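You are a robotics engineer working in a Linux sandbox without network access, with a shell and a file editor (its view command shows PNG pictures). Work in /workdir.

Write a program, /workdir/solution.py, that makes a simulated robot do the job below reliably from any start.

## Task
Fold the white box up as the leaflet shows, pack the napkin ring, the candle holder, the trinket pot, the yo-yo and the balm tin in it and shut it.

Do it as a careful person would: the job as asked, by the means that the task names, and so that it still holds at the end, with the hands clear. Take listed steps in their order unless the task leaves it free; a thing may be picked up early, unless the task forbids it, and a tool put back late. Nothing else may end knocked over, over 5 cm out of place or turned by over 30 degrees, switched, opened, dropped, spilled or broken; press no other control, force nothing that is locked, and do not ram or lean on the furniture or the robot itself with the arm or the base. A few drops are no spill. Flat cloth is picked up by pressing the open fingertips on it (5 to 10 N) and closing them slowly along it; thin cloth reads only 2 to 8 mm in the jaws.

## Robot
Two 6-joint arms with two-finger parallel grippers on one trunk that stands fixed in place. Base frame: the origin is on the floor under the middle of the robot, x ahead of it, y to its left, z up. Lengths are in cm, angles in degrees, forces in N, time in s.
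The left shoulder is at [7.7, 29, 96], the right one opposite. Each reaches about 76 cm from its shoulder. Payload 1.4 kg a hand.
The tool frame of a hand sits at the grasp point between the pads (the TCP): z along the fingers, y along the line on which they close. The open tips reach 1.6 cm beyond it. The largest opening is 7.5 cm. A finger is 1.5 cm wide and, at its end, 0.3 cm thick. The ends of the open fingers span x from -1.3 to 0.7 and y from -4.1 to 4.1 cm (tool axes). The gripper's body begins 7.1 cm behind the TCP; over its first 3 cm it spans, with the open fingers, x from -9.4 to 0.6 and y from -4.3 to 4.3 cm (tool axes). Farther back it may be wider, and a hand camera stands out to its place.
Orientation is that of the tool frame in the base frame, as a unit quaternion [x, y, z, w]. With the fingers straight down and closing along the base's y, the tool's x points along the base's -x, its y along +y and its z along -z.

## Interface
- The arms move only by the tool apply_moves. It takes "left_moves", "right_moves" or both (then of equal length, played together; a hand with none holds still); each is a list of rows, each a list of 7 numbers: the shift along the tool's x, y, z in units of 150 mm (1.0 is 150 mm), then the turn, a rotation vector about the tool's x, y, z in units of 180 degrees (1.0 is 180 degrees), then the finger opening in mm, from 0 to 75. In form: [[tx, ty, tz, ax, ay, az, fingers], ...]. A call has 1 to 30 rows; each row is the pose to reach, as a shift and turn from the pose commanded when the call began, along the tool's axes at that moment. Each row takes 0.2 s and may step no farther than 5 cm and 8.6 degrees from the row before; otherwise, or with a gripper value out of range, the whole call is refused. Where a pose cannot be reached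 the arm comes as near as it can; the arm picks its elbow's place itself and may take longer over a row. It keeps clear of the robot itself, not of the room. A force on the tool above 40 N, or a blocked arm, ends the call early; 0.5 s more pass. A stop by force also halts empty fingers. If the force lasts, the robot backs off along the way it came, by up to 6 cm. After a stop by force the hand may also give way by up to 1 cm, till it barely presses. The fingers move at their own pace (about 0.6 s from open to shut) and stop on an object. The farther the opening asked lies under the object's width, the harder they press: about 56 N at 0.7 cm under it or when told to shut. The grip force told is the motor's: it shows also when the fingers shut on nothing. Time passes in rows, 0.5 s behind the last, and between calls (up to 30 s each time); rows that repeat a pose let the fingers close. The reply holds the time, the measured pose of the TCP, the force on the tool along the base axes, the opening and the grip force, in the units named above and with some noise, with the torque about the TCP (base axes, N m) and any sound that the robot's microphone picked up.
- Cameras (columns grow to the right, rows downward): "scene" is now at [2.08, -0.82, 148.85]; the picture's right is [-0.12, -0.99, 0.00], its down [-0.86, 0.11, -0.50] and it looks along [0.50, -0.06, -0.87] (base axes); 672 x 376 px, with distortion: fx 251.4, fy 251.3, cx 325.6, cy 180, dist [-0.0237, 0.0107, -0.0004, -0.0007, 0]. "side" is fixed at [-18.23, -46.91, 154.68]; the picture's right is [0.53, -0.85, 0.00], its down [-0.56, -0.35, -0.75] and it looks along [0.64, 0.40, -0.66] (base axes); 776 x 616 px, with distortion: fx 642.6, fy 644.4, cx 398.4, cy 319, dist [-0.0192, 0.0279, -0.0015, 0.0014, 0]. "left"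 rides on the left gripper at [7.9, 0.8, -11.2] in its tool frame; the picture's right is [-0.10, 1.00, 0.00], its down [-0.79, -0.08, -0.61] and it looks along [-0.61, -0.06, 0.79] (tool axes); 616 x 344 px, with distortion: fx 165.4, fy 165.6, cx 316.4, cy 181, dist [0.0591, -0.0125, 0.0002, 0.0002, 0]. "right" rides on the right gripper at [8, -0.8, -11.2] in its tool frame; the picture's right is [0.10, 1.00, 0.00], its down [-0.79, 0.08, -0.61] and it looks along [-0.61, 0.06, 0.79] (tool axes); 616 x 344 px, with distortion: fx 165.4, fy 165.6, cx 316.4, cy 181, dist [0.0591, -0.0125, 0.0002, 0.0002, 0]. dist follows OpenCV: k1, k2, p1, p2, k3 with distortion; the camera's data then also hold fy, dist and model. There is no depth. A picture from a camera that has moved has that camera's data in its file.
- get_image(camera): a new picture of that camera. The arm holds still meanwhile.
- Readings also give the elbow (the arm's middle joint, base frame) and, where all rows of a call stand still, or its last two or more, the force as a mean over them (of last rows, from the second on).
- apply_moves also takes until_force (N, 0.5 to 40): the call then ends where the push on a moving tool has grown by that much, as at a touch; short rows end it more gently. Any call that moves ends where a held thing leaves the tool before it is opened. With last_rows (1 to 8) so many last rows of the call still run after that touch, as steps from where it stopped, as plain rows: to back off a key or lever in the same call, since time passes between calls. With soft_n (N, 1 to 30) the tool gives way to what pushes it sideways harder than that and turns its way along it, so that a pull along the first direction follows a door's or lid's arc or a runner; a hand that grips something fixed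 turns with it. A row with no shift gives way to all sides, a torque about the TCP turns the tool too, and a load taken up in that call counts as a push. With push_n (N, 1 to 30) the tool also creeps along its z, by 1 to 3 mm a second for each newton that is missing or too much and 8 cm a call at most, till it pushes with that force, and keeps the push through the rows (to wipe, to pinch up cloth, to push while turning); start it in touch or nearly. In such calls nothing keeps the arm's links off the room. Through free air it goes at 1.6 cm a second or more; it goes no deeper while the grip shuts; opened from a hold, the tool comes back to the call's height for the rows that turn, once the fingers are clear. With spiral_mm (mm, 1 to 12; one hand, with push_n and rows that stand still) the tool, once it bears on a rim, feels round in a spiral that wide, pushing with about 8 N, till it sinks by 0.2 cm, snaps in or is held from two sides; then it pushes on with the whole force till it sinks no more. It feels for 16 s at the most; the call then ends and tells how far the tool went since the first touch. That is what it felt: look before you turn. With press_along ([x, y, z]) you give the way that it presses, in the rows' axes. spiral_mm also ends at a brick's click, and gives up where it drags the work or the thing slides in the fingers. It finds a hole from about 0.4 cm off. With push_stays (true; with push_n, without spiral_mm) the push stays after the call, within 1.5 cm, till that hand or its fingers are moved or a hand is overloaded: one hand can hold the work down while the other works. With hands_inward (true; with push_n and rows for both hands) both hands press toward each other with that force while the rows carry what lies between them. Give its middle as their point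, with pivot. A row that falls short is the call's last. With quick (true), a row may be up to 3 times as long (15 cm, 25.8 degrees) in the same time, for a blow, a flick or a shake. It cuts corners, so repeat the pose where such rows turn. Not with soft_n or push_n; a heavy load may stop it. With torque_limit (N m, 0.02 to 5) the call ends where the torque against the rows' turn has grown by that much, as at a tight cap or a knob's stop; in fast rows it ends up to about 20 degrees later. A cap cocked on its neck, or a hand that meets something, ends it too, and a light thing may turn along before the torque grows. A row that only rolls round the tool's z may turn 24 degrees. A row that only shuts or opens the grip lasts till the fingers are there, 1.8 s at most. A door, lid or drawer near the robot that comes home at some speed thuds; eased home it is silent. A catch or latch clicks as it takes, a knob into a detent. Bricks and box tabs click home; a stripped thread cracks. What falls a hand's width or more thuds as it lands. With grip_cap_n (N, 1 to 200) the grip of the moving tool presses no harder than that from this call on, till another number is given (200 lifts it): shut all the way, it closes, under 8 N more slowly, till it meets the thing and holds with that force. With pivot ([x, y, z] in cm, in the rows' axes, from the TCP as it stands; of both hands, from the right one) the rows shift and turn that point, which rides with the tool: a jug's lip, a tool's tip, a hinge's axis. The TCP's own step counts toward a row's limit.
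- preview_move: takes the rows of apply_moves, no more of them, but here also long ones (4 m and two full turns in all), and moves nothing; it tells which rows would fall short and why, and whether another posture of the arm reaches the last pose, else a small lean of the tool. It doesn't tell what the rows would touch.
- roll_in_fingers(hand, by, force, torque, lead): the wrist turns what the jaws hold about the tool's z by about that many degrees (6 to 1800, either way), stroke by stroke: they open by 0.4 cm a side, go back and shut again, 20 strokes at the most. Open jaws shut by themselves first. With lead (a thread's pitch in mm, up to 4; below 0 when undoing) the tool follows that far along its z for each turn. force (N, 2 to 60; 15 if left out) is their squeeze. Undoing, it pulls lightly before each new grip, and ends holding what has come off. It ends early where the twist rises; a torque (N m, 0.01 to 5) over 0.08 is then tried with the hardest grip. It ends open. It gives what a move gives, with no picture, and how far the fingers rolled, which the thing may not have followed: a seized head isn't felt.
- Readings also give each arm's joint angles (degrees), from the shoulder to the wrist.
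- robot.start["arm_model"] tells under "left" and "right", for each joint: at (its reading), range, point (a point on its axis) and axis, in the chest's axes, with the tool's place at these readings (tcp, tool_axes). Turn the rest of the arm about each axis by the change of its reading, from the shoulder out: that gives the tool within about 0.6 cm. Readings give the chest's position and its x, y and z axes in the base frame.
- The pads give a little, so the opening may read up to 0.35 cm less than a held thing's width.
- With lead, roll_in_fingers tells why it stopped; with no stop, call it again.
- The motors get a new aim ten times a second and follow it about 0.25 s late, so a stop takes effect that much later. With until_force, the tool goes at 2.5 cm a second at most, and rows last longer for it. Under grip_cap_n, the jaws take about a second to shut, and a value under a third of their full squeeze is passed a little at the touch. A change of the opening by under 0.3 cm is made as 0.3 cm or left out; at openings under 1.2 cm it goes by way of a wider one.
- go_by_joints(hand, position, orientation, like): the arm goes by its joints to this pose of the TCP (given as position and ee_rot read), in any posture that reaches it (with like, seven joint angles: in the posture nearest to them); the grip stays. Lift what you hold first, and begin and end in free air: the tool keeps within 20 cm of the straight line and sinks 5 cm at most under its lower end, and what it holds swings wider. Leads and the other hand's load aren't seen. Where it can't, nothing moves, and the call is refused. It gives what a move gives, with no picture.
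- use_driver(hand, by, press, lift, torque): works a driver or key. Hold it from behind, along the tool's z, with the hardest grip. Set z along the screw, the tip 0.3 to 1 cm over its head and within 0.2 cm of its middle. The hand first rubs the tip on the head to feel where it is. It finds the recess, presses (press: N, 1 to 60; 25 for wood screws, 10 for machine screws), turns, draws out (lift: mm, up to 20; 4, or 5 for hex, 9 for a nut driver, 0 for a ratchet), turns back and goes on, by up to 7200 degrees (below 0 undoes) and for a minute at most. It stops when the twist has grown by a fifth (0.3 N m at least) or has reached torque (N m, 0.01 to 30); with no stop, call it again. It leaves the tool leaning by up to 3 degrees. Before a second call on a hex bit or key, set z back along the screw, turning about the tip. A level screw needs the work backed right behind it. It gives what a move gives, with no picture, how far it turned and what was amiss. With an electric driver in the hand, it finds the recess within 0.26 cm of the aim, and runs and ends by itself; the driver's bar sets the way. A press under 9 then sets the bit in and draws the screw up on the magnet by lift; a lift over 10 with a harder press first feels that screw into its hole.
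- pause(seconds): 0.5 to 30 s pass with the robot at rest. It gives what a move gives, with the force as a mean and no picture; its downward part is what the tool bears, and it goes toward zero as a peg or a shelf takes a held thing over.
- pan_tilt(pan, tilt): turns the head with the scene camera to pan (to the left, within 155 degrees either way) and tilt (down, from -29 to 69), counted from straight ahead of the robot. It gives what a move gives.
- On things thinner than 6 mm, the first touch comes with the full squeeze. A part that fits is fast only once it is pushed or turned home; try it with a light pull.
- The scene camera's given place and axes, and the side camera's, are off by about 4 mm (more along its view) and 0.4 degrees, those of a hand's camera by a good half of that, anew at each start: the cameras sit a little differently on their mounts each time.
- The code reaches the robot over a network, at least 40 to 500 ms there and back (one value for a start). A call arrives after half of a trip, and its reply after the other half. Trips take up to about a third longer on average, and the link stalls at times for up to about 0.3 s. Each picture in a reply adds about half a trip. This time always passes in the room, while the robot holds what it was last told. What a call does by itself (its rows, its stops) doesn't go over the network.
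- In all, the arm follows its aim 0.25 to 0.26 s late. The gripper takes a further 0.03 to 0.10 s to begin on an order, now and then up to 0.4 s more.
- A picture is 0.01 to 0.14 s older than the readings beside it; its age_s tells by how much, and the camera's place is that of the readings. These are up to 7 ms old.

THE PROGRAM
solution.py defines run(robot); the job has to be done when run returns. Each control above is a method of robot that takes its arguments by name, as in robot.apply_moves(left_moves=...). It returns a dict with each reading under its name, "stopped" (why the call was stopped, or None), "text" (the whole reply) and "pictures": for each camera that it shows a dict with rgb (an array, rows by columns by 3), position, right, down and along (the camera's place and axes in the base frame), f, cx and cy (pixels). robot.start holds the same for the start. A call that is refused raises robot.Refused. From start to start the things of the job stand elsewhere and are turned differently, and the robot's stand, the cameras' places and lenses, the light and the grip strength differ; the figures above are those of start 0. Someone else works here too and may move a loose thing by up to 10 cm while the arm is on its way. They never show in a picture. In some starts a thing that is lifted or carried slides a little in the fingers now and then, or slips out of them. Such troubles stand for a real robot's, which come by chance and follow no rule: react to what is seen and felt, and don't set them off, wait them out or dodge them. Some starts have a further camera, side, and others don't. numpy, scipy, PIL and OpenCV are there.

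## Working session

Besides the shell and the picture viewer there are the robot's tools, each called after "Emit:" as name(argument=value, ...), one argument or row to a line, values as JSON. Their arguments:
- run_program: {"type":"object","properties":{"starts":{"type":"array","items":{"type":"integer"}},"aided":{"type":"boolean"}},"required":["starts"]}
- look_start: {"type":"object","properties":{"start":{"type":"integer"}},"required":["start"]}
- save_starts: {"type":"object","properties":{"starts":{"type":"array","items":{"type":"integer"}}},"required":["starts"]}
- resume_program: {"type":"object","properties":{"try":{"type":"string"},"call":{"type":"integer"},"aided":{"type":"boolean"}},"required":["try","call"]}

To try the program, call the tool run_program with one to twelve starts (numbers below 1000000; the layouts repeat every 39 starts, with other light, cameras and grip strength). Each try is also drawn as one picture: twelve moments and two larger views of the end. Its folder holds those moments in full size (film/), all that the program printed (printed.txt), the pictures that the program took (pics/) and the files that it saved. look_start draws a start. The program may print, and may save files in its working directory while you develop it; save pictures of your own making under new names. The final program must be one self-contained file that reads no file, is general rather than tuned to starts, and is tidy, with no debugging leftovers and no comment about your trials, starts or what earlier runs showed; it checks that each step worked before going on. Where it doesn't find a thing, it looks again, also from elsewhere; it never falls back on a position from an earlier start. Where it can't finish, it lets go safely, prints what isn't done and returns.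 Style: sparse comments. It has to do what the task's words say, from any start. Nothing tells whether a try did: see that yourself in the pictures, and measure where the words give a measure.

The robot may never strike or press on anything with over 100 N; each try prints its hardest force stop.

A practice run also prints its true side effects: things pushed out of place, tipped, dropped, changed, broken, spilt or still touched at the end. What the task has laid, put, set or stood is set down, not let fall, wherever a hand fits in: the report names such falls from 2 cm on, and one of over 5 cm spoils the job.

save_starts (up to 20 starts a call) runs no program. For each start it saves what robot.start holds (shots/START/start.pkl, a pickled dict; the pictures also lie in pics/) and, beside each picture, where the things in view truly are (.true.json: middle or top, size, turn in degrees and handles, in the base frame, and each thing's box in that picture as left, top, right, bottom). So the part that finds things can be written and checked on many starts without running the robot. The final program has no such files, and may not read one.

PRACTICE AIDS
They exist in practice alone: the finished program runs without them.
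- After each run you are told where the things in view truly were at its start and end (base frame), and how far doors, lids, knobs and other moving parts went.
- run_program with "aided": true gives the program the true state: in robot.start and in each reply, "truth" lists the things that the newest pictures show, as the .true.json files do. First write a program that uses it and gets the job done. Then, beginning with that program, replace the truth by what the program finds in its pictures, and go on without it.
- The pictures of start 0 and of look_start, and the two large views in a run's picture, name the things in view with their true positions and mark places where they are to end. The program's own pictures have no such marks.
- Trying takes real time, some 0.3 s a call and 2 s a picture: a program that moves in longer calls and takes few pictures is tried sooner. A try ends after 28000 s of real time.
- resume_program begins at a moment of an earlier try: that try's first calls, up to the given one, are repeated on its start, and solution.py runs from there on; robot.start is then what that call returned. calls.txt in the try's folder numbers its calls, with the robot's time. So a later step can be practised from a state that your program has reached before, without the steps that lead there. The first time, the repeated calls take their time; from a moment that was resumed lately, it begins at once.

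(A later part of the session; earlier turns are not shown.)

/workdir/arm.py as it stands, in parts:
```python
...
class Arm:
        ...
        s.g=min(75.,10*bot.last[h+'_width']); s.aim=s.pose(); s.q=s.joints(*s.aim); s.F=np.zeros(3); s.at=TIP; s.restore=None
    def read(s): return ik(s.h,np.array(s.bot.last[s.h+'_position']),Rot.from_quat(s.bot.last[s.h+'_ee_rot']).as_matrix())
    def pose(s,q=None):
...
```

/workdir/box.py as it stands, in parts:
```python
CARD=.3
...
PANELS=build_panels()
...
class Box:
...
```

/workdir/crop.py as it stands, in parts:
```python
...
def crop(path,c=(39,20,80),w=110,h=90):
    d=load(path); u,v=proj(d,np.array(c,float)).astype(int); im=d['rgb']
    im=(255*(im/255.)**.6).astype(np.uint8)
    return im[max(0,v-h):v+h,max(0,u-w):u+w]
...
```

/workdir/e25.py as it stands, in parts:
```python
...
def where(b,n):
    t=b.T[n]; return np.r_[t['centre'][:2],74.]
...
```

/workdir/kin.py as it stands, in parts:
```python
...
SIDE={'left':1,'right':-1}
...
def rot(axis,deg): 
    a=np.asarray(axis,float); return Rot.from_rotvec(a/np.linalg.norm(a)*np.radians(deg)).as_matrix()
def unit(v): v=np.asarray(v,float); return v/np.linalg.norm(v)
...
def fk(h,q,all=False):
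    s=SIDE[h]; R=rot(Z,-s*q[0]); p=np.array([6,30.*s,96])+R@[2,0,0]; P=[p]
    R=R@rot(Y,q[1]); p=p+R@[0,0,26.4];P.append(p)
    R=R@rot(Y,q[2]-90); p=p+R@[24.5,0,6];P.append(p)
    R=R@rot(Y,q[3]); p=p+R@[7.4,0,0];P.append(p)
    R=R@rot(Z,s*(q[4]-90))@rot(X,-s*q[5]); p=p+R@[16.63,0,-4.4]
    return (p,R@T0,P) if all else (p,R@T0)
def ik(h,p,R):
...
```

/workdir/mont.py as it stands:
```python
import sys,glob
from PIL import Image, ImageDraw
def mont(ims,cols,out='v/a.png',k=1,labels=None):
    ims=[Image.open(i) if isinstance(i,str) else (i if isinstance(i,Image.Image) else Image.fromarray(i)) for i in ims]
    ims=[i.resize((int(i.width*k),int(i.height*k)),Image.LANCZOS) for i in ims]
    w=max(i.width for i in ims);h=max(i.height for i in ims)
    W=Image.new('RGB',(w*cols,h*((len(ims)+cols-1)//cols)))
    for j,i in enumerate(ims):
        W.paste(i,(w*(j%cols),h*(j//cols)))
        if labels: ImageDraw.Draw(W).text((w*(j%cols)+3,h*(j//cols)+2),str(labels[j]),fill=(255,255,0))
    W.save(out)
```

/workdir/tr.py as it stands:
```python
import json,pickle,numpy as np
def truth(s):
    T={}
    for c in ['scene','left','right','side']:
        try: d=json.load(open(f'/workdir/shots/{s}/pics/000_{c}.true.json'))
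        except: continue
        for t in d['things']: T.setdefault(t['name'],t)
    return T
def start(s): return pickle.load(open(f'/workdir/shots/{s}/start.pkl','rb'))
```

View /workdir/v/a.png

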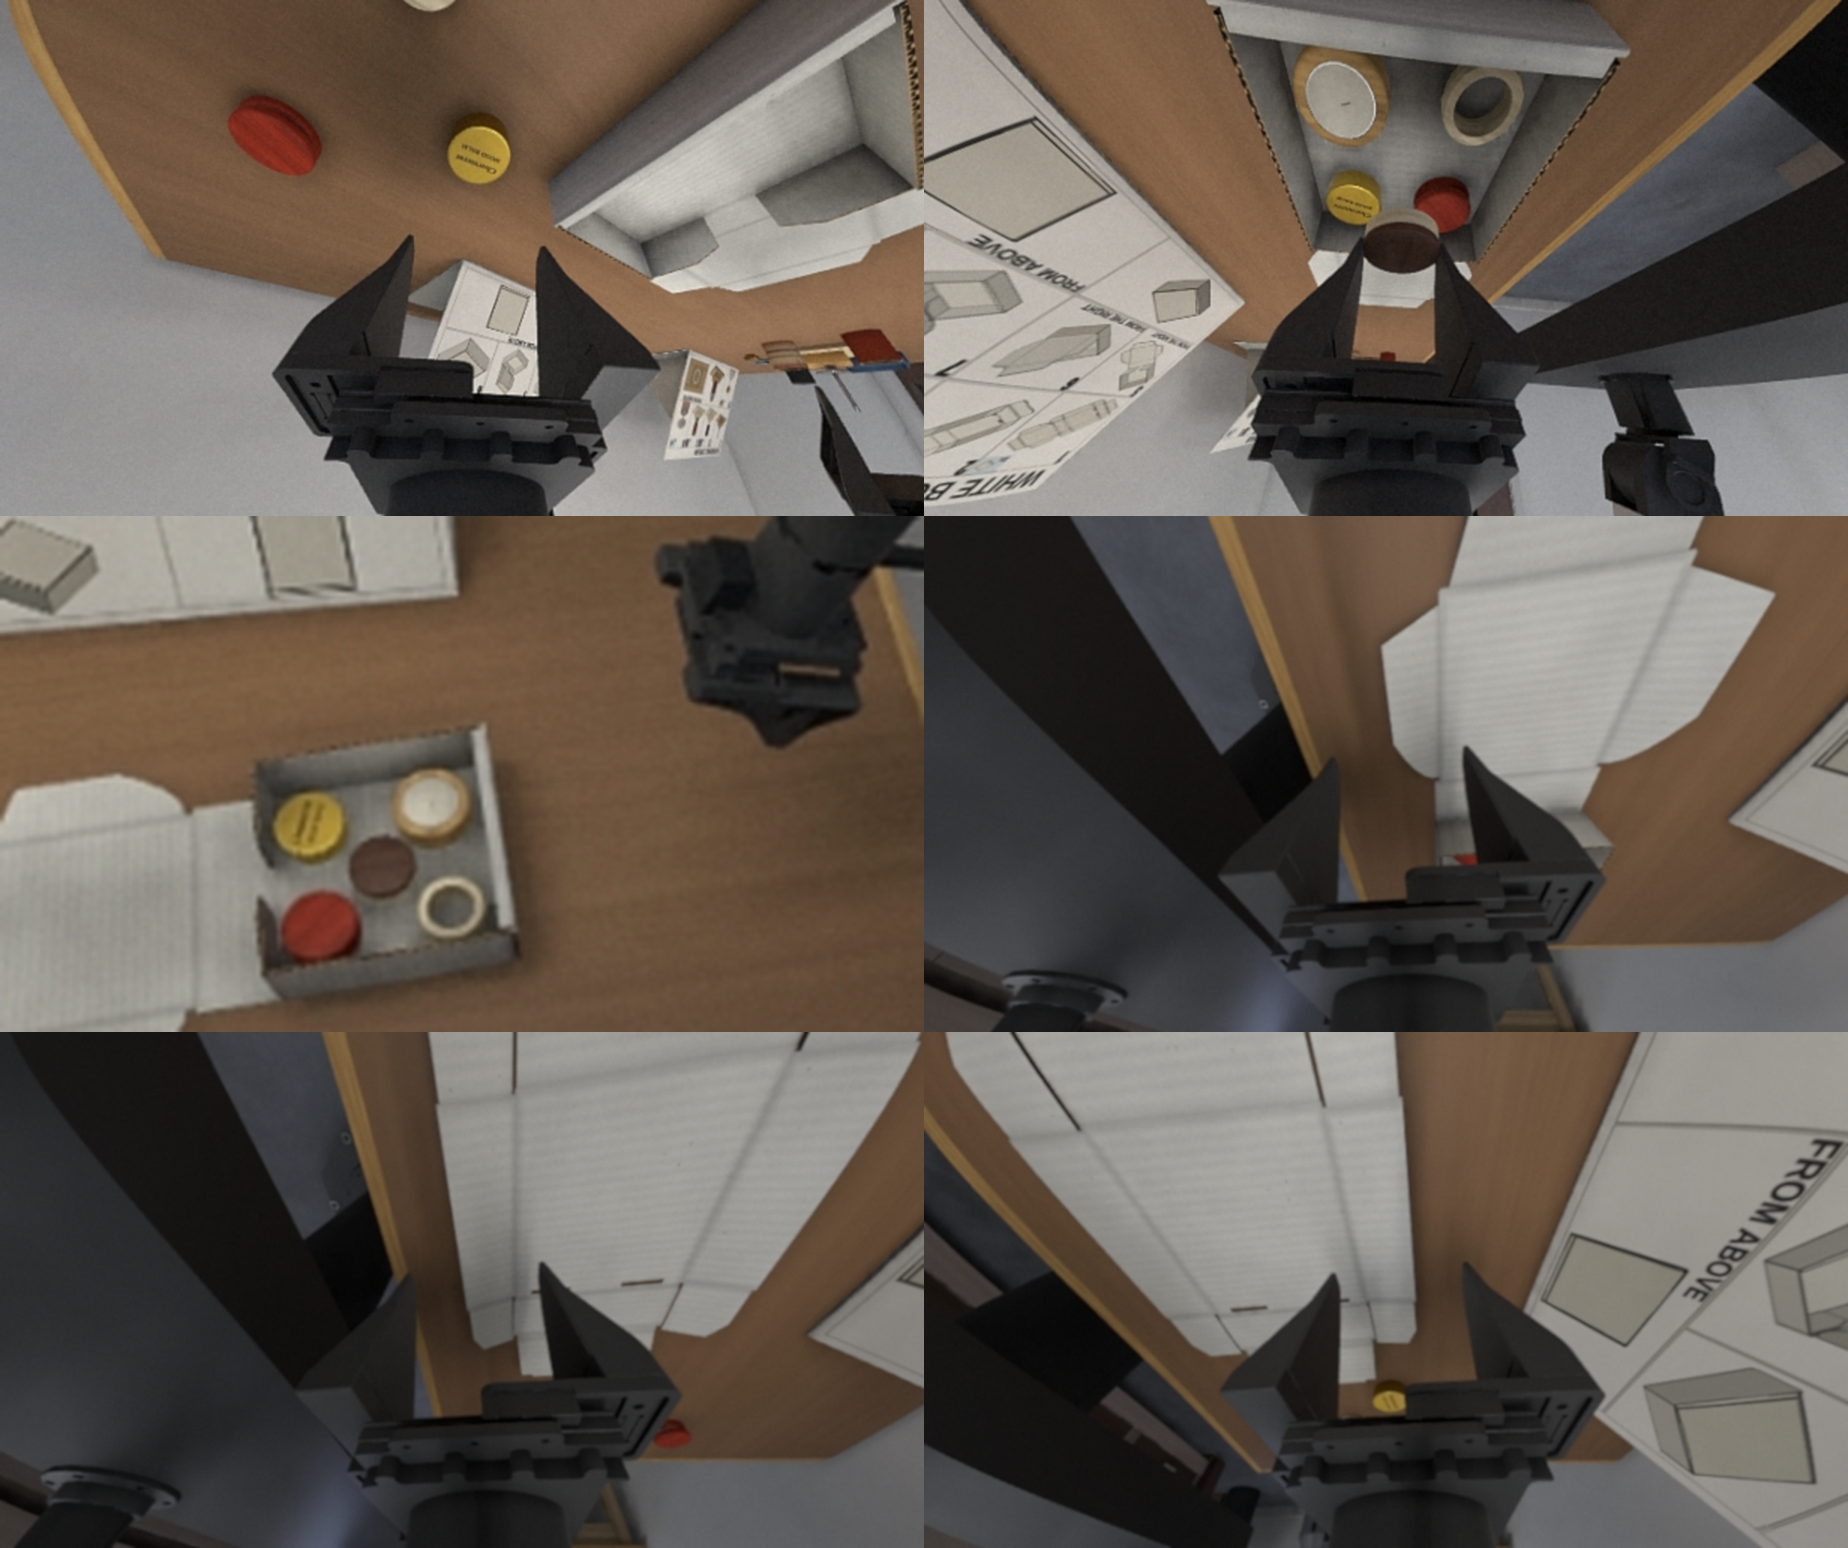

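```bash
cd /workdir && cat > see.py <<'E'
# ---------------------------------------------------------------- seeing

def cuboid(*spans):
    return np.stack(np.meshgrid(*spans), -1).reshape(-1, 3)


def tube(a, b, r):
    d = unit(np.subtract(b, a))
    u = unit(np.cross(d, [.3, .5, .8]))
    turn = np.linspace(0, 2 * np.pi, 10, endpoint=False)[:, None]
    ring = r * (u * np.cos(turn) + np.cross(d, u) * np.sin(turn))
    return np.concatenate([ring + p for p in np.linspace(a, b, 6)])


FINGER = np.array([[x, y, 1.6 - h] for h, t in ((0, .35), (7.1, 2.8), (8.7, 2.8))
                   for x in (.75, max(-9.2, -.7 - 1.2 * h)) for y in (0, t)])
PLATFORM = cuboid(np.linspace(-10, 17.3, 6), np.linspace(-45.5, 45.5, 12), (83.5, 89.5))


def arm_parts(hand, q, shift, width):
    """Convex lumps that together cover an arm."""
    p, R, joints = fk(hand, q, True)
    side = SIDE[hand]
    finger = FINGER + Y * width / 2
    tool = [finger, finger * [1, -1, 1], cuboid((-9.4, .8), (-4.6, 4.6), (-10.5, -7.1)),
            tube((-4.4, 0, -10), (-4.4, 0, -21), 3.6),
            cuboid((6.6, 10.2), (.8 * side - 1.8, .8 * side + 1.8), (-13.8, -10.2)),
            tube((-1, 0, -15), (8, .8 * side, -12.5), 1)]
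    wrist = rot(Z, -side * q[0]) @ rot(Y, q[1] + q[2] + q[3] - 90)
    links = [tube(joints[0], joints[1], 5), tube(joints[1], joints[2], 5.5), tube(joints[2], joints[3], 4.5),
             tube(joints[3] - wrist[:, 2] * 3, joints[3] + wrist[:, 2] * 10, 4)]
    return [part @ R.T + p + shift for part in tool] + [part + shift for part in links]


class View:
    """A picture, its camera's pose and what the robot itself hides in it."""

    def __init__(self, picture, p, R, slack, parts=()):
        self.rgb = picture['rgb'].astype(np.float32)
        self.p, self.R, self.slack = p, R, np.repeat(slack, 3)
        self.f = np.array([picture['f'], picture.get('fy', picture['f'])])
        self.centre = np.array([picture['cx'], picture['cy']])
        self.dist = np.array(picture.get('dist', np.zeros(5)), float)
        red, green, blue = np.moveaxis(cv2.blur(self.rgb, (5, 5)), 2, 0) + 1
        brown = (red > 1.35 * blue) & (red > 1.12 * green) & (red < 1.8 * green) & (red > 50)
        self.wood = np.median(self.rgb[brown], 0) if brown.sum() > 500 else np.array([130., 90, 62])
        # zero on wood, lit or shaded, and about one on lit card
        pale = self.rgb[..., 2] / self.wood[2] - self.rgb[..., 0] / self.wood[0]
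        self.pale = cv2.GaussianBlur(pale, (0, 0), .7) / 1.4
        self.hidden = np.zeros(pale.shape, np.uint8)
        for part in parts:
            uv, ok = self.project(part)
            if ok.sum() > 2:
                cv2.fillConvexPoly(self.hidden, cv2.convexHull(uv[ok].astype(np.int32)), 1)
        self.hidden = cv2.dilate(self.hidden, np.ones((7, 7), np.uint8))
        self.hidden[:2] = self.hidden[-2:] = self.hidden[:, :2] = self.hidden[:, -2:] = 1

    def project(self, P):
        Q = (P - self.p) @ self.R
        xy = Q[..., :2] / np.maximum(Q[..., 2:], 1e-3)
        r = np.sum(xy ** 2, -1, keepdims=True)
        ok = (Q[..., 2] > 1) & (r[..., 0] < 12)
        k1, k2, p1, p2, k3 = self.dist
        r = np.minimum(r, 4.5)
        t = np.array([p2, p1])
        bent = xy * (1 + k1 * r + k2 * r ** 2 + k3 * r ** 3 + 2 * (xy @ t)[..., None]) + t * r
        return np.clip(bent * self.f + self.centre, -2000, 2000), ok

    def shows(self, P):
        uv, ok = self.project(P)
        h, w = self.hidden.shape
        i = np.clip(np.rint(uv), 0, [w - 1, h - 1]).astype(int)
        return uv, ok & (self.hidden[i[..., 1], i[..., 0]] == 0)

    def sample(self, uv, image=None):
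        image = self.pale if image is None else image
        return map_coordinates(image, [uv[..., 1], uv[..., 0]], order=1, mode='nearest')

    def nudge(self, step):
        self.p = self.p + step[:3]
        self.R = Rot.from_rotvec(np.radians(step[3:])).as_matrix() @ self.R

    def plan(self, xs, ys, z):
        """The picture redrawn on a level plane, rows along x."""
        uv, ok = self.shows(np.stack(np.meshgrid(xs, ys, [z], indexing='ij'), -1)[:, :, 0])
        uv = uv.astype(np.float32)
        return [cv2.remap(image, uv[..., 0], uv[..., 1], cv2.INTER_LINEAR) for image in (self.rgb, self.pale)] + [ok]


def build_outline():
    """Points along all panel edges: panel, place, direction, and whether it is a crease."""
    rows, walls = [], np.zeros((len(PANELS), 10, 3))
    for k, (name, (parent, at, axis, poly)) in enumerate(PANELS.items()):
        poly = np.array(poly)
        hull = ConvexHull(poly).equations
        walls[k, :len(hull)] = hull
        for a, b in zip(poly, np.roll(poly, -1, 0)):
            length = np.linalg.norm(b - a)
            along = (b - a) / length
            for t in np.arange(.3, length - .25, .45):
                p = a + along * t
                on = lambda at, axis: abs((p - at) @ [axis[1], -axis[0]]) < .01
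                crease = parent is not None and on(at, axis)
                if crease or not any(v[0] == name and on(v[1], v[2]) for v in PANELS.values()):
                    rows.append([k, *p, 0, *along, 0, crease])
    rows = np.array(rows)
    return rows[:, 0].astype(int), rows[:, 1:4], rows[:, 4:7], rows[:, 7] > 0, walls


EDGE_PANEL, EDGE_AT, EDGE_ALONG, EDGE_CREASE, PANEL_WALLS = build_outline()
NAMES = list(PANELS)


def lineage(name):
    return [] if name == 'floor' else [name] + lineage(PANELS[name][0])


MOVED_BY = np.array([[hinge in lineage(name) for hinge in NAMES] for name in NAMES])


def card_along(origin, P, Rs, ts):
    """How far along the rays through P each panel is met, with P at 1."""
    o = np.einsum('kij,ki->kj', Rs, origin - ts)
    d = np.einsum('kij,ni->nkj', Rs, P - origin)
    t = -o[:, 2] / np.where(abs(d[..., 2]) < 1e-9, 1e-9, d[..., 2])
    xy = o[:, :2] + t[..., None] * d[..., :2]
    within = (np.einsum('nkj,kej->nke', xy, PANEL_WALLS[..., :2]) + PANEL_WALLS[..., 2]).max(2) <= 1e-6
    return np.where(within & (t > 0), t, np.inf)


def edges_in_view(view, frames, only=None):
    """Where the picture should step down from card: panel, point, pixel and outward normal."""
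    Rs, ts = (np.array([frames[n][i] for n in NAMES]) for i in (0, 1))
    pick = np.ones(len(EDGE_PANEL), bool) if only is None else only[EDGE_PANEL]
    k, crease = EDGE_PANEL[pick], EDGE_CREASE[pick]
    mid = np.einsum('nij,nj->ni', Rs[k], EDGE_AT[pick]) + ts[k]
    along = np.einsum('nij,nj->ni', Rs[k], EDGE_ALONG[pick])
    ray = mid - view.p
    depth = np.linalg.norm(ray, axis=1, keepdims=True)
    face = -Rs[k, :, 2] * np.sign(np.sum(Rs[k, :, 2] * ray, 1, keepdims=True))
    outward = np.cross(along, Rs[k, :, 2])
    across = np.cross(ray, along)
    across *= np.sign(np.sum(across * outward, 1, keepdims=True)) / (np.linalg.norm(across, axis=1, keepdims=True) + 1e-9)
    pixel = depth / view.f[0]
    P = mid + CARD / 2 * np.where(crease[:, None], across, face)
    inner = card_along(view.p, mid - across * pixel * 1.2, Rs, ts)
    outer = card_along(view.p, mid + across * (pixel * 2 + .15), Rs, ts).min(1)
    own = inner[np.arange(len(k)), k]
    bare = np.isinf(outer) & np.isfinite(own) & (inner.min(1) > np.where(np.isfinite(own), own, 0) - .35 / depth[:, 0])
    # against other card only a cut edge shows, as a dark strip
    strip = ~crease & (-np.sum(outward * ray, 1) > .5 * depth[:, 0]) & np.isfinite(outer) & (outer > 1 + 1 / depth[:, 0])
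    strip &= inner.min(1) > 1 - .6 / depth[:, 0]
    k = np.r_[k[bare | strip & np.isfinite(own)], k[strip]]
    P, along, across = (np.r_[a[bare | strip & np.isfinite(own)], b[strip]]
                        for a, b in ((P, mid - CARD / 2 * face), (along, along), (across, -across)))
    uv, ok = view.shows(P)
    n = (view.project(P + .05 * along)[0] - uv)[:, ::-1] * [1, -1]
    n *= np.sign(np.sum(n * (view.project(P + .05 * across)[0] - uv), 1, keepdims=True))
    n /= np.linalg.norm(n, axis=1, keepdims=True) + 1e-9
    return k[ok], P[ok], uv[ok], n[ok]


def nearest_steps(view, uv, n, reach):
    """Offset along each normal to the best step down, and its height."""
    s = np.arange(-reach - 2, reach + 2.01, .5)
    line = view.sample(uv[:, None] + s[:, None] * n[:, None])
    step, s = line[:, :-4] - line[:, 4:], s[2:-2]
    peak = (step[:, 1:-1] >= step[:, :-2]) & (step[:, 1:-1] > step[:, 2:])
    merit = np.where(peak, np.minimum(step[:, 1:-1], .35) * np.exp(-(s[1:-1] / reach) ** 2), 0)
    i, j = np.arange(len(uv)), merit.argmax(1) + 1
    a, b, c = step[i, j - 1], step[i, j], step[i, j + 1]
    return s[j] + .25 * np.clip((a - c) / np.minimum(a - 2 * b + c, -1e-6), -1, 1), b * (merit.max(1, initial=0) > 0)


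def fit(views, box, play, reaches):
    """Move box, creases and cameras till the edges lie on the pictures.

    play: how unsure x, y, yaw and each crease are. Returns the share and count of
    matched edge points, and the information matrix.
    """
    sure = np.concatenate([play] + [v.slack for v in views]) ** -2.
    total = np.zeros(len(sure))
    for reach in reaches:
        frames = box.frames()
        axes = np.array([frames[n][0] @ PANELS[n][2] for n in NAMES[1:]])
        pivots = np.array([box.on(n, *PANELS[n][1]) for n in NAMES[1:]])
        H, g, matched, expected = np.diag(sure), -sure * total, 0, 1
        for i, view in enumerate(views):
            k, P, uv, n = edges_in_view(view, frames)
            off, height = nearest_steps(view, uv, n, reach)
            D = np.stack([np.sum((view.project(P + .01 * e)[0] - uv) * n, 1) for e in (X, Y, Z)], 1) * 100
            J = np.zeros((len(P), len(sure)))
            J[:, :2], J[:, 2] = D[:, :2], np.radians(np.cross(P - box.c, D)[:, 2])
            J[:, 3:16] = np.radians(np.sum(np.cross(P[:, None] - pivots, D[:, None]) * axes, 2)) * MOVED_BY[k, 1:]
            J[:, 16 + 6 * i:22 + 6 * i] = -np.c_[D, np.radians(np.cross(P - view.p, D))]
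            w = np.clip((height - .05) / .25, 0, 1) / (1 + (off / max(.5, reach / 3)) ** 2) / max(1, reach / 3) ** 2
            H, g = H + J.T * w @ J, g + J.T @ (w * off)
            matched += np.sum((abs(off) < 1.2) & (height > .07))
            expected += len(P)
        step = np.linalg.solve(H, g)
        total += step
        box.c, box.yaw = box.c + [*step[:2], 0], box.yaw + step[2]
        for name, d in zip(NAMES[1:], step[3:16]):
            box.a[name] += d
        for view, d in zip(views, step[16:].reshape(-1, 6)):
            view.nudge(d)
    return matched / expected, matched, H


def scan(views, box, name, low, high):
    """The crease angle that the pictures support best, and that support."""
    angles, only = np.arange(low, high + 1, 2.), MOVED_BY[:, NAMES.index(name)]
    support = np.zeros(len(angles))
    for i, a in enumerate(angles):
        frames = box.frames(**{name: a})
        for view in views:
            _, _, uv, n = edges_in_view(view, frames, only)
            step = view.sample(uv - n) - view.sample(uv + n)
            support[i] += np.sum(np.clip(step / .2, -.3, 1) - .2)
    return angles[support.argmax()], support.max()


def face_points(box, **angles):
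    frames = box.frames(**angles)
    return np.concatenate([np.c_[np.mean(v[3], 0) * .4 + np.array(v[3]) * .6, np.zeros(len(v[3]))] @ frames[n][0].T + frames[n][1]
                           for n, v in PANELS.items()])


def search(view, box, centres, yaws):
    """Try the box in many places of one picture and leave it in the best."""
    soft = np.clip(cv2.GaussianBlur(view.pale, (0, 0), 1) / .35, 0, 1)
    best = -np.inf, box.c, box.yaw
    for yaw in yaws:
        box.yaw = yaw
        frames = box.frames()
        Rs, ts = (np.array([frames[n][i] for n in NAMES]) for i in (0, 1))
        P = (np.einsum('nij,nj->ni', Rs[EDGE_PANEL], EDGE_AT) + ts[EDGE_PANEL])[::5]
        P = np.concatenate([P + d * 1.1 for d in (X, -X, Y, -Y)])
        on = np.isfinite(card_along(view.p, P, Rs, ts).min(1))
        P, weight = np.r_[P[on][::4], P[~on]], np.r_[np.full(len(P[on][::4]), 1.), np.full(np.sum(~on), -1.)]
        uv, ok = view.shows(P + (centres - box.c)[:, None])
        score = ((view.sample(uv, soft) - .5) * ok) @ weight / len(P) * 2
        best = max(best, (score.max(), centres[score.argmax()], yaw), key=lambda b: b[0])
    score, box.c, box.yaw = best
    return score


def places(x, y, half_x, half_y, step):
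    return cuboid(np.arange(x - half_x, x + half_x + .01, step), np.arange(y - half_y, y + half_y + .01, step), [TABLE])
E
cat > head.py <<'E'
import cv2
import numpy as np
from scipy.ndimage import distance_transform_edt, map_coordinates
from scipy.optimize import least_squares
from scipy.spatial import ConvexHull
from scipy.spatial.transform import Rotation as Rot
TABLE=74.
E
cat > vt.py <<'E'
for f in ('head','kin','box','see'): exec(open(f'/workdir/{f}.py').read())
import tr,time,pickle
from mont import *
np.set_printoptions(precision=2,suppress=True,linewidth=170)
def axes(c): return np.array([c['right'],c['down'],c['along']]).T
def orth(M): u,_,v=np.linalg.svd(M); return u@v
def readq(r,h): return ik(h,np.array(r[h+'_position']),Rot.from_quat(r[h+'_ee_rot']).as_matrix())
def draw(v,box,k=2,crop=None):
    im=v.rgb.copy(); im[v.hidden>0]=im[v.hidden>0]*.6+[0,0,70]; im=cv2.resize(im.astype(np.uint8),None,fx=k,fy=k,interpolation=cv2.INTER_CUBIC)
    _,P,uv,n=edges_in_view(v,box.frames()); off,h=nearest_steps(v,uv,n,2)
    for p,o,g in zip(uv,off,h): cv2.circle(im,tuple(np.rint((p+.5)*k-.5).astype(int)),1,(0,255,0) if abs(o)<1.2 and g>.07 else (255,0,0),-1)
    if crop:
        c=v.project(box.at(0,6))[0]*k; x,y=int(np.clip(c[0]-crop[0]/2,0,im.shape[1]-crop[0])),int(np.clip(c[1]-crop[1]/2,0,im.shape[0]-crop[1])); im=im[y:y+crop[1],x:x+crop[0]]
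    return im
E
cat > t1.py <<'E'
exec(open('vt.py').read())
ims=[]
for s in range(39):
    S=tr.start(s); T=tr.truth(s)['white box']; c=S['pictures']['scene']; t=time.time()
    parts=[PLATFORM]+[p for h in SIDE for p in arm_parts(h,readq(S,h),0,7.5)]
    v=View(c,np.array(c['position']),orth(axes(c)),(.03,.03),parts); b=Box((42,20),0)
    sc=search(v,b,places(42,15,21,33,1.5),np.arange(-180,180,6)); sc=search(v,b,places(*b.c[:2],1.5,1.5,.5),b.yaw+np.arange(-4,5,2)); t1=time.time()-t
    q=fit([v],b,np.r_[2,2,5,np.full(13,.1)],[5,3,2,2]); print(s,round(sc,2),b.c[:2]-T['centre'][:2],round(b.yaw-T['yaw'],1),round(q[0],2),q[1],round(t1,1),round(time.time()-t-t1,2))
    if s%7==3: ims.append(draw(v,b,1))
mont(ims,3)
E
python3 t1.py
```

```text
Traceback (most recent call last):
  File "/workdir/t1.py", line 8, in <module>
    q=fit([v],b,np.r_[2,2,5,np.full(13,.1)],[5,3,2,2]); print(s,round(sc,2),b.c[:2]-T['centre'][:2],round(b.yaw-T['yaw'],1),round(q[0],2),q[1],round(t1,1),round(time.time()-t-t1,2))
  File "<string>", line 194, in fit
ValueError: could not broadcast input array from shape (135,14) into shape (135,13)
```

```bash
cd /workdir && sed -i 's/J\[:, 3:16\]/J[:, 3:17]/; s/16 + 6 \* i:22 + 6 \* i/17 + 6 * i:23 + 6 * i/; s/step\[3:16\]/step[3:17]/; s/step\[16:\]/step[17:]/' see.py && sed -i 's/np.full(13/np.full(14/' t1.py && python3 t1.py
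```

```text
0 0.31 [0.48 1.04] -0.2 0.99 132 2.7 0.04
1 0.31 [-1.72 -0.43] -15.5 0.19 13 2.5 0.04
2 0.31 [-2.04 -4.14] -12.1 0.21 24 2.5 0.04
3 0.4 [ 1.59 -4.52] -8.2 0.12 21 2.5 0.04
4 0.42 [-5.38  7.26] -185.4 0.25 40 2.5 0.04
5 0.33 [-2.22 -2.45] 16.8 0.13 21 2.5 0.04
6 0.3 [-0.82 -0.78] 7.5 0.2 28 2.5 0.04
7 0.28 [-7.66  5.78] -165.4 0.03 4 2.5 0.04
8 0.32 [-1.99 -3.11] 21.2 0.12 19 2.5 0.04
9 0.48 [-0.19 -4.33] 3.0 0.3 67 2.5 0.04
10 0.31 [-1.47  1.62] -171.7 0.17 29 2.5 0.04
11 0.41 [-0.59 -2.72] 29.4 0.1 19 2.5 0.04
12 0.37 [ 2.72 -2.97] -183.0 0.29 52 2.5 0.04
13 0.37 [-0.83  0.59] -174.8 0.2 37 2.5 0.04
14 0.44 [-0.41 -4.01] -164.9 0.13 30 2.5 0.04
15 0.38 [0.25 0.25] 0.2 0.99 120 2.4 0.04
16 0.43 [ 0.19 -0.03] -0.3 0.99 170 2.5 0.04
17 0.22 [-2.65 -1.45] -145.9 0.09 14 2.5 0.04
18 0.38 [-0.06  1.57] 0.5 0.99 137 2.5 0.04
19 0.31 [-2.2   1.64] -168.3 0.15 30 2.4 0.04
20 0.26 [-1.04 -0.49] -0.2 0.92 102 2.5 0.04
21 0.45 [0.1  0.21] 0.2 0.98 135 2.4 0.04
22 0.41 [-7.67 10.72] -180.9 0.43 68 2.4 0.04
23 0.42 [-1.1  -4.56] 14.7 0.11 23 2.4 0.04
24 0.43 [0.44 0.6 ] 0.4 0.66 133 2.4 0.04
25 0.35 [ 0.31 -3.01] 0.9 0.35 64 2.4 0.04
26 0.42 [-0.02 -0.08] 0.0 0.99 169 2.5 0.04
27 0.19 [-5.27 -8.94] -139.0 0.13 23 2.5 0.04
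28 0.43 [-2.87 -0.31] -7.0 0.24 49 2.5 0.04
29 0.26 [-2.92 -2.11] -163.4 0.05 9 2.4 0.04
30 0.46 [-0.54 -3.14] 9.8 0.11 23 2.5 0.04
31 0.26 [-12.95   6.74] -186.3 0.24 34 2.6 0.04
32 0.37 [-0.61 -0.11] -1.0 0.43 64 2.5 0.04
33 0.28 [-5.31  3.44] -181.8 0.09 16 2.5 0.04
34 0.31 [ 0.63 -3.52] -0.1 0.39 58 2.5 0.04
35 0.44 [ 0.44 -0.41] 0.1 0.99 150 2.4 0.04
36 0.28 [-0.91  0.75] -173.1 0.15 28 2.4 0.04
37 0.46 [-0.76 -4.31] 9.0 0.15 33 2.5 0.04
38 0.38 [-0.11 -0.6 ] -0.6 0.86 121 2.5 0.04
```

View /workdir/v/a.png

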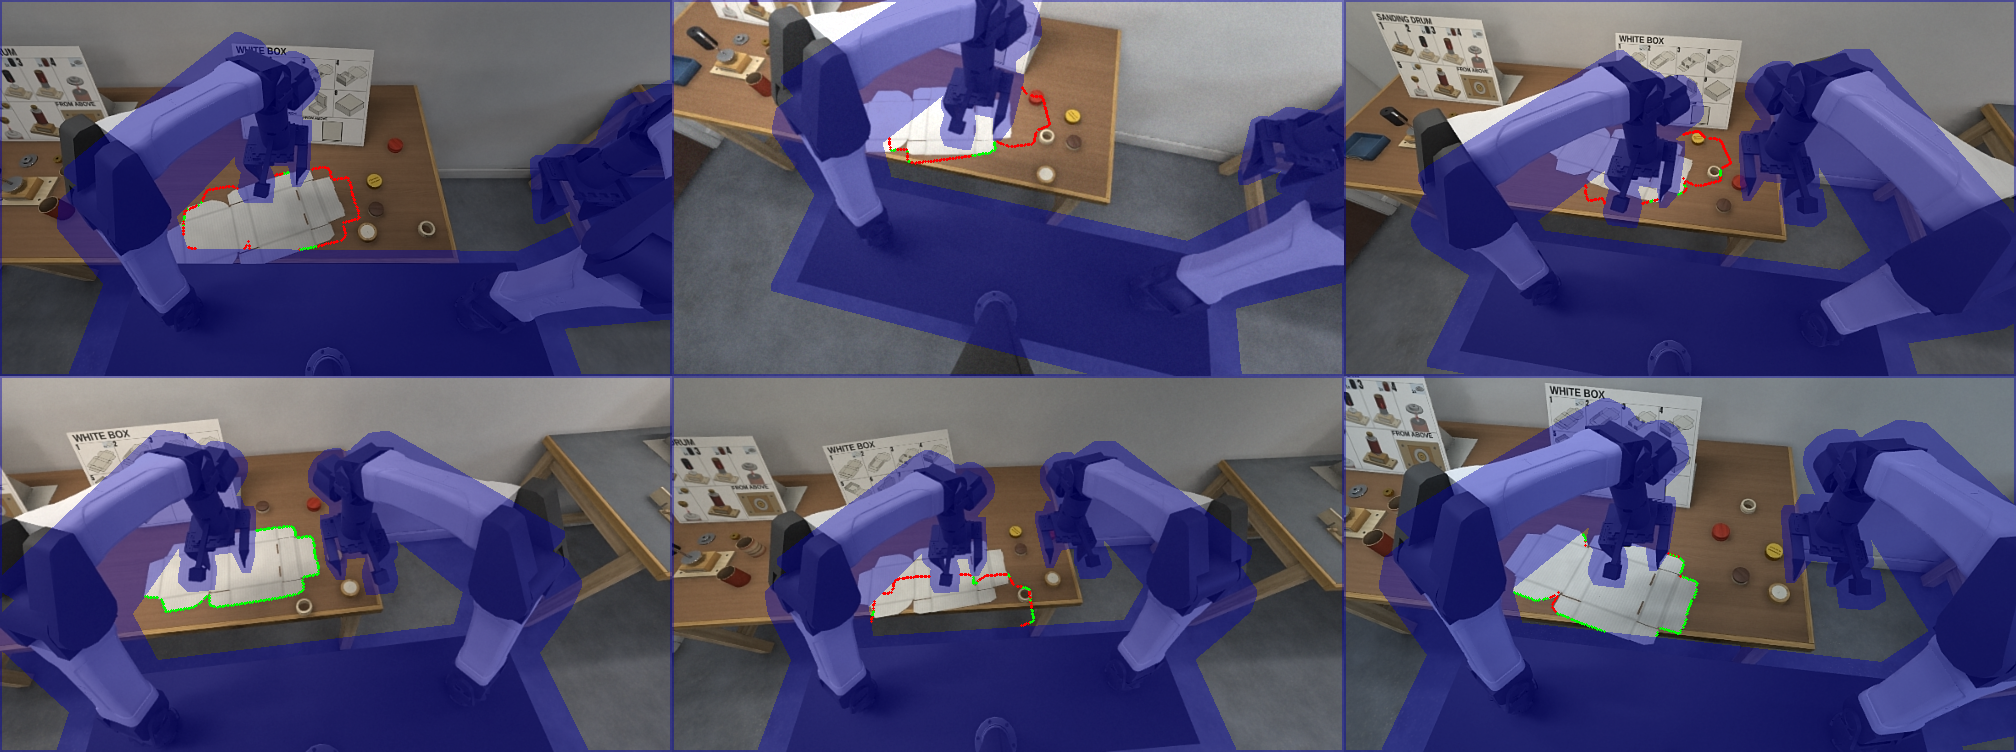

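```bash
cd /workdir && python3 - <<'E'
s=open('see.py').read()
s=s.replace("""    links = [tube(joints[0], joints[1], 5), tube(joints[1], joints[2], 5.5), tube(joints[2], joints[3], 4.5),
             tube(joints[3] - wrist[:, 2] * 3, joints[3] + wrist[:, 2] * 10, 4)]""","""    bend = joints[1] + rot(Z, -side * q[0]) @ rot(Y, q[1] + q[2] - 90) @ [2, 0, 6]
    links = [tube(joints[0] - Z * 6, joints[1], 3.8), tube(joints[1] * 1.4 - bend * .4, bend * 1.4 - joints[1] * .4, 4.8),
             tube(bend, joints[2], 3.4), tube(joints[2], joints[3], 3.6), tube(joints[3], joints[3] + wrist[:, 2] * 9, 3.3)]""")
s=s.replace("""        P, weight = np.r_[P[on][::4], P[~on]], np.r_[np.full(len(P[on][::4]), 1.), np.full(np.sum(~on), -1.)]
        uv, ok = view.shows(P + (centres - box.c)[:, None])
        score = ((view.sample(uv, soft) - .5) * ok) @ weight / len(P) * 2""","""        card, bare = (Q[np.linspace(0, len(Q) - 1, 70).astype(int)] for Q in (P[on], P[~on]))
        uv, ok = view.shows(np.r_[card, bare] + (centres - box.c)[:, None])
        seen = (view.sample(uv, soft) - .5) * ok * 2
        score = np.minimum(seen[:, :70].mean(1), -seen[:, 70:].mean(1)) + (seen[:, :70].mean(1) - seen[:, 70:].mean(1)) / 2""")
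s=s.replace("np.linspace(-45.5, 45.5, 12), (83.5, 89.5))","np.linspace(-45, 45, 12), (83.5, 89))")
open('see.py','w').write(s)
E
python3 t1.py | awk '{printf "%s | ", $0; if(NR%2==0) print ""}'
```

```text
0 0.69 [ 6.44 17.59] 170.9 0.25 42 1.4 0.04 | 1 0.54 [ 2.13 -4.  ] -18.3 0.08 20 1.4 0.04 | 
2 0.58 [ 0.66 -2.61] -174.7 0.12 27 1.4 0.04 | 3 0.69 [-0.06 -4.67] -21.7 0.16 29 1.5 0.04 | 
4 0.79 [-6.93  9.71] -184.5 0.29 51 1.4 0.04 | 5 0.62 [-2.06 -3.65] 9.8 0.14 34 1.6 0.04 | 
6 0.58 [-2.33 17.13] 161.7 0.15 23 1.5 0.04 | 7 0.51 [ 7.19 -8.64] -88.7 0.18 30 1.5 0.04 | 
8 0.6 [-3.73 14.5 ] 166.3 0.14 27 1.5 0.04 | 9 0.79 [-1.17 -2.89] -160.5 0.11 28 1.5 0.04 | 
10 0.55 [-0.31 -2.65] -163.2 0.17 41 1.4 0.04 | 11 0.77 [-1.71 -3.6 ] 9.0 0.25 56 1.4 0.04 | 
12 0.73 [ 2.46 -2.17] -30.9 0.06 9 1.5 0.04 | 13 0.75 [-1.87 12.72] -190.4 0.21 39 1.4 0.04 | 
14 0.91 [ 0.57 -4.82] 8.4 0.18 43 1.4 0.04 | 15 0.66 [0.26 0.24] 0.1 0.99 172 1.4 0.04 | 
16 0.82 [-6.53 10.63] -183.9 0.29 49 1.4 0.04 | 17 0.51 [-0.37  3.75] 165.7 0.14 22 1.4 0.04 | 
18 0.73 [-0.05  1.54] 0.4 1.0 206 1.4 0.04 | 19 0.67 [-0.47 -1.56] 9.6 0.14 33 1.4 0.04 | 
20 0.63 [-5.53 11.6 ] -181.8 0.38 55 1.4 0.04 | 21 0.9 [-0.41  0.82] -188.3 0.11 23 1.4 0.04 | 
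22 0.67 [ 5.53 -3.84] -80.8 0.13 22 1.4 0.04 | 23 0.83 [ 0.52 -0.06] -0.6 0.99 207 1.4 0.04 | 
24 0.85 [-0.71 -2.93] -164.1 0.19 34 1.4 0.04 | 25 0.71 [-1.67  0.58] -172.2 0.12 30 1.4 0.04 | 
26 0.7 [ 4.52 -3.06] -68.9 0.07 12 1.4 0.04 | 27 0.47 [-0.78 -3.83] 4.3 0.24 32 1.4 0.04 | 
28 0.81 [ 0.12 -4.38] 9.6 0.14 35 1.4 0.04 | 29 0.64 [ 1.14 16.75] 167.7 0.17 20 1.4 0.04 | 
30 0.87 [-1.21 -0.9 ] 10.5 0.14 32 1.4 0.04 | 31 0.5 [-5.44 -1.43] -134.7 0.09 17 1.4 0.04 | 
32 0.77 [-2.45 -3.15] -167.3 0.06 12 1.5 0.04 | 33 0.62 [-4.71 15.66] 149.1 0.06 11 1.4 0.04 | 
34 0.84 [-0.78 13.57] 172.2 0.19 45 1.4 0.04 | 35 0.87 [ 0.4 -0.5] 0.1 0.99 226 1.4 0.04 | 
36 0.61 [-1.5  12.59] -183.3 0.48 94 1.4 0.04 | 37 0.87 [-0.71 -4.43] 9.1 0.14 33 1.4 0.04 | 
38 0.6 [-1.51 -3.61] -145.1 0.11 24 1.4 0.04 | 
```

View /workdir/v/a.png

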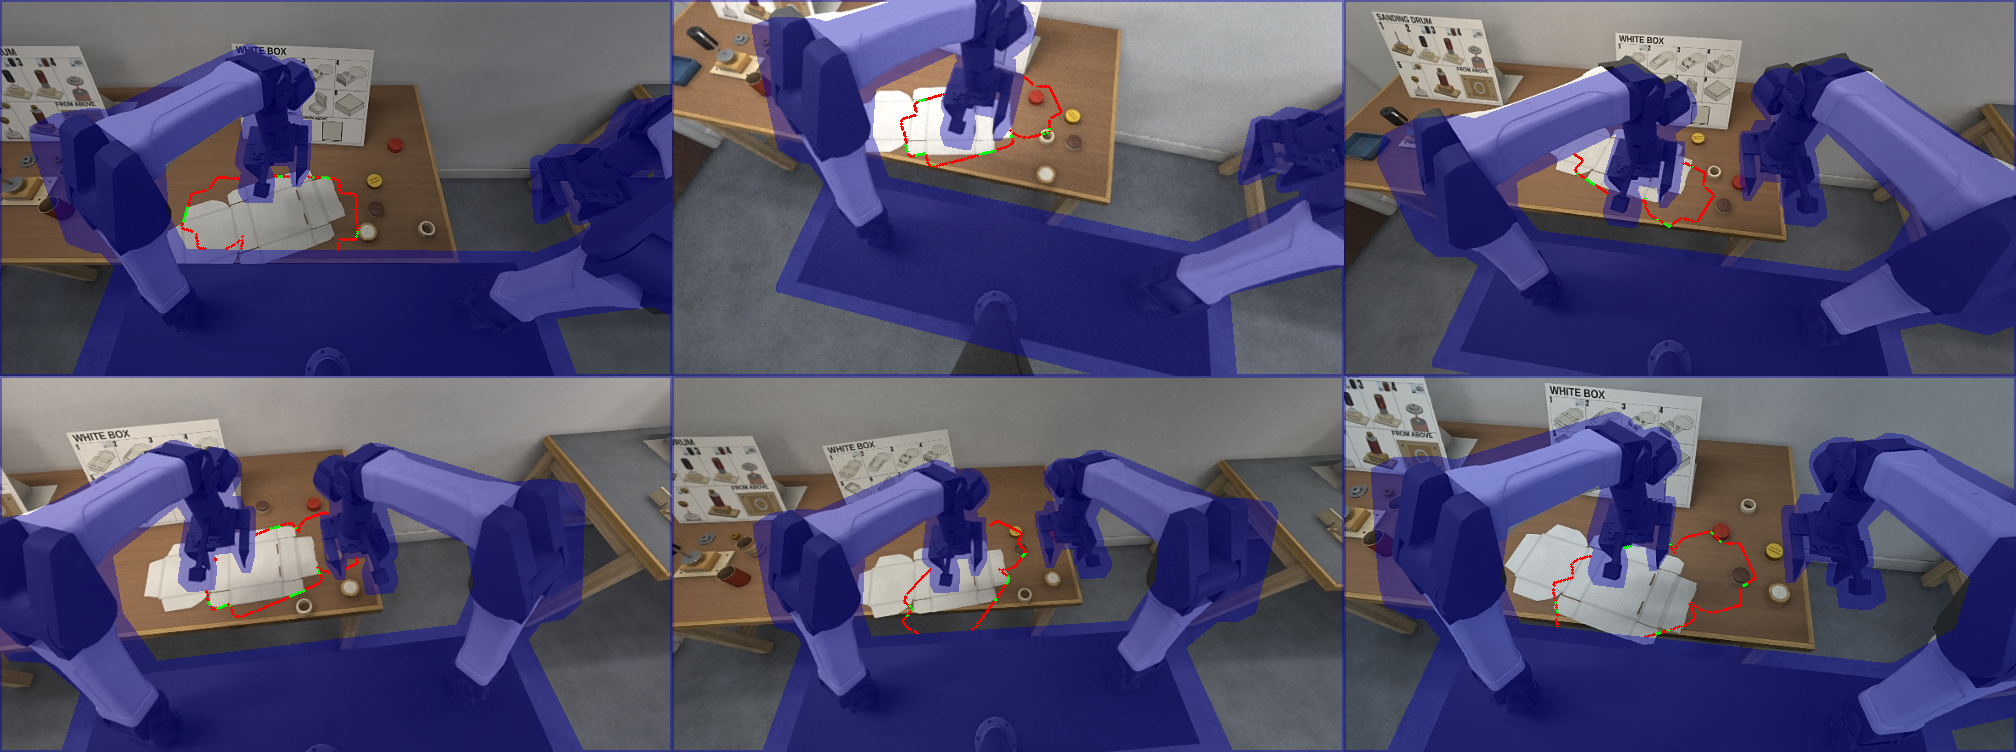

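```bash
cd /workdir && python3 - <<'E'
s=open('see.py').read()
s=s.replace("def edges_in_view(view, frames, only=None):","def edges_in_view(view, frames, only=None, masked=True):")
s=s.replace("    uv, ok = view.shows(P)\n    n = (view","    uv, ok = view.shows(P) if masked else view.project(P)\n    n = (view")
a=s.index("def face_points"); b=s.index("def places")
s=s[:a]+'''def search(view, box, centres, yaws, gap=3):
    """Try the box in many places of one picture and leave it in the best."""
    soft = np.clip(cv2.GaussianBlur(view.pale, (0, 0), gap / 3) / .35, 0, 1)
    best = -np.inf, box.c, box.yaw
    for box.yaw in yaws:
        _, P, _, n = edges_in_view(view, box.frames(), masked=False)
        P, n = P[::len(P) // 80 + 1], n[::len(P) // 80 + 1] * gap
        uv, ok = view.shows(P + (centres - box.c)[:, None])
        score = np.mean((view.sample(uv - n, soft) - view.sample(uv + n, soft) - .15) * ok, 1)
        best = max(best, (score.max(), centres[score.argmax()], box.yaw), key=lambda b: b[0])
    score, box.c, box.yaw = best
    return score


'''+s[b:]
open('see.py','w').write(s)
E
python3 t1.py | awk '{printf "%s | ", $0; if(NR%2==0) print ""}'
```

```text
0 0.46 [0.49 1.05] -0.3 0.99 197 1.2 0.04 | 1 0.35 [-0.33  0.44] 0.0 0.98 144 1.2 0.04 | 
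2 0.42 [ 0.36 -0.12] -0.0 0.99 188 1.2 0.04 | 3 0.38 [-0.3  -0.32] 0.1 0.99 146 1.2 0.04 | 
4 0.35 [-0.28  0.21] 0.5 0.99 159 1.2 0.04 | 5 0.41 [-0.44  0.11] 0.5 0.98 208 1.2 0.04 | 
6 0.46 [-0.17  0.71] -0.4 1.0 203 1.3 0.04 | 7 0.48 [-0.01 -0.51] -0.2 0.92 219 1.2 0.04 | 
8 0.49 [-0.4   0.76] 0.1 1.0 199 1.3 0.04 | 9 0.51 [0.5  1.13] -0.2 0.96 226 1.2 0.04 | 
10 0.31 [0.1  1.11] 0.1 0.98 157 1.2 0.03 | 11 0.57 [ 0.86 -0.22] -0.2 1.0 232 1.2 0.04 | 
12 0.25 [0.48 0.66] -0.2 0.93 129 1.2 0.03 | 13 0.44 [-0.08  0.21] 0.4 0.99 169 1.2 0.04 | 
14 0.61 [ 0.5  -0.33] -0.8 1.0 238 1.2 0.04 | 15 0.41 [0.26 0.24] 0.1 0.99 171 1.2 0.04 | 
16 0.44 [ 0.19 -0.04] -0.3 0.99 174 1.2 0.04 | 17 0.25 [0.37 0.36] 0.4 0.99 100 1.2 0.04 | 
18 0.48 [-0.05  1.54] 0.4 1.0 206 1.2 0.04 | 19 0.51 [0.15 0.48] 0.2 1.0 219 1.2 0.04 | 
20 0.37 [-0.95 -0.73] -0.4 0.89 139 1.2 0.03 | 21 0.4 [0.13 0.18] 0.2 0.95 139 1.2 0.04 | 
22 0.44 [0.08 0.29] -0.1 0.98 182 1.2 0.04 | 23 0.54 [ 0.52 -0.06] -0.6 0.99 207 1.3 0.04 | 
24 0.63 [0.41 0.67] 0.2 1.0 242 1.3 0.04 | 25 0.57 [-0.09 -0.31] -0.4 0.94 235 1.3 0.04 | 
26 0.48 [-0.03 -0.07] -0.0 1.0 204 1.2 0.04 | 27 0.21 [ 0.91 -0.  ] 0.0 0.99 79 1.3 0.03 | 
28 0.68 [-0.18  0.27] -0.1 1.0 250 1.3 0.04 | 29 0.37 [ 1.02 -0.19] 0.4 0.99 162 1.3 0.04 | 
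30 0.46 [0.41 0.61] 0.3 0.99 190 1.3 0.04 | 31 0.49 [0.25 0.72] -0.4 1.0 212 1.3 0.04 | 
32 0.44 [-0.73  0.31] -0.5 0.99 167 1.3 0.04 | 33 0.36 [-2.96 13.16] -183.1 0.44 90 1.3 0.04 | 
34 0.57 [ 0.69 -0.1 ] -0.4 1.0 228 1.3 0.04 | 35 0.57 [ 0.4  -0.51] 0.1 0.99 226 1.3 0.04 | 
36 0.55 [ 0.47 -0.19] -0.6 0.97 213 1.3 0.04 | 37 0.59 [-0.58  0.13] -0.3 1.0 239 1.4 0.04 | 
38 0.47 [-0.2  -1.05] -0.5 0.8 179 1.3 0.04 | 
```

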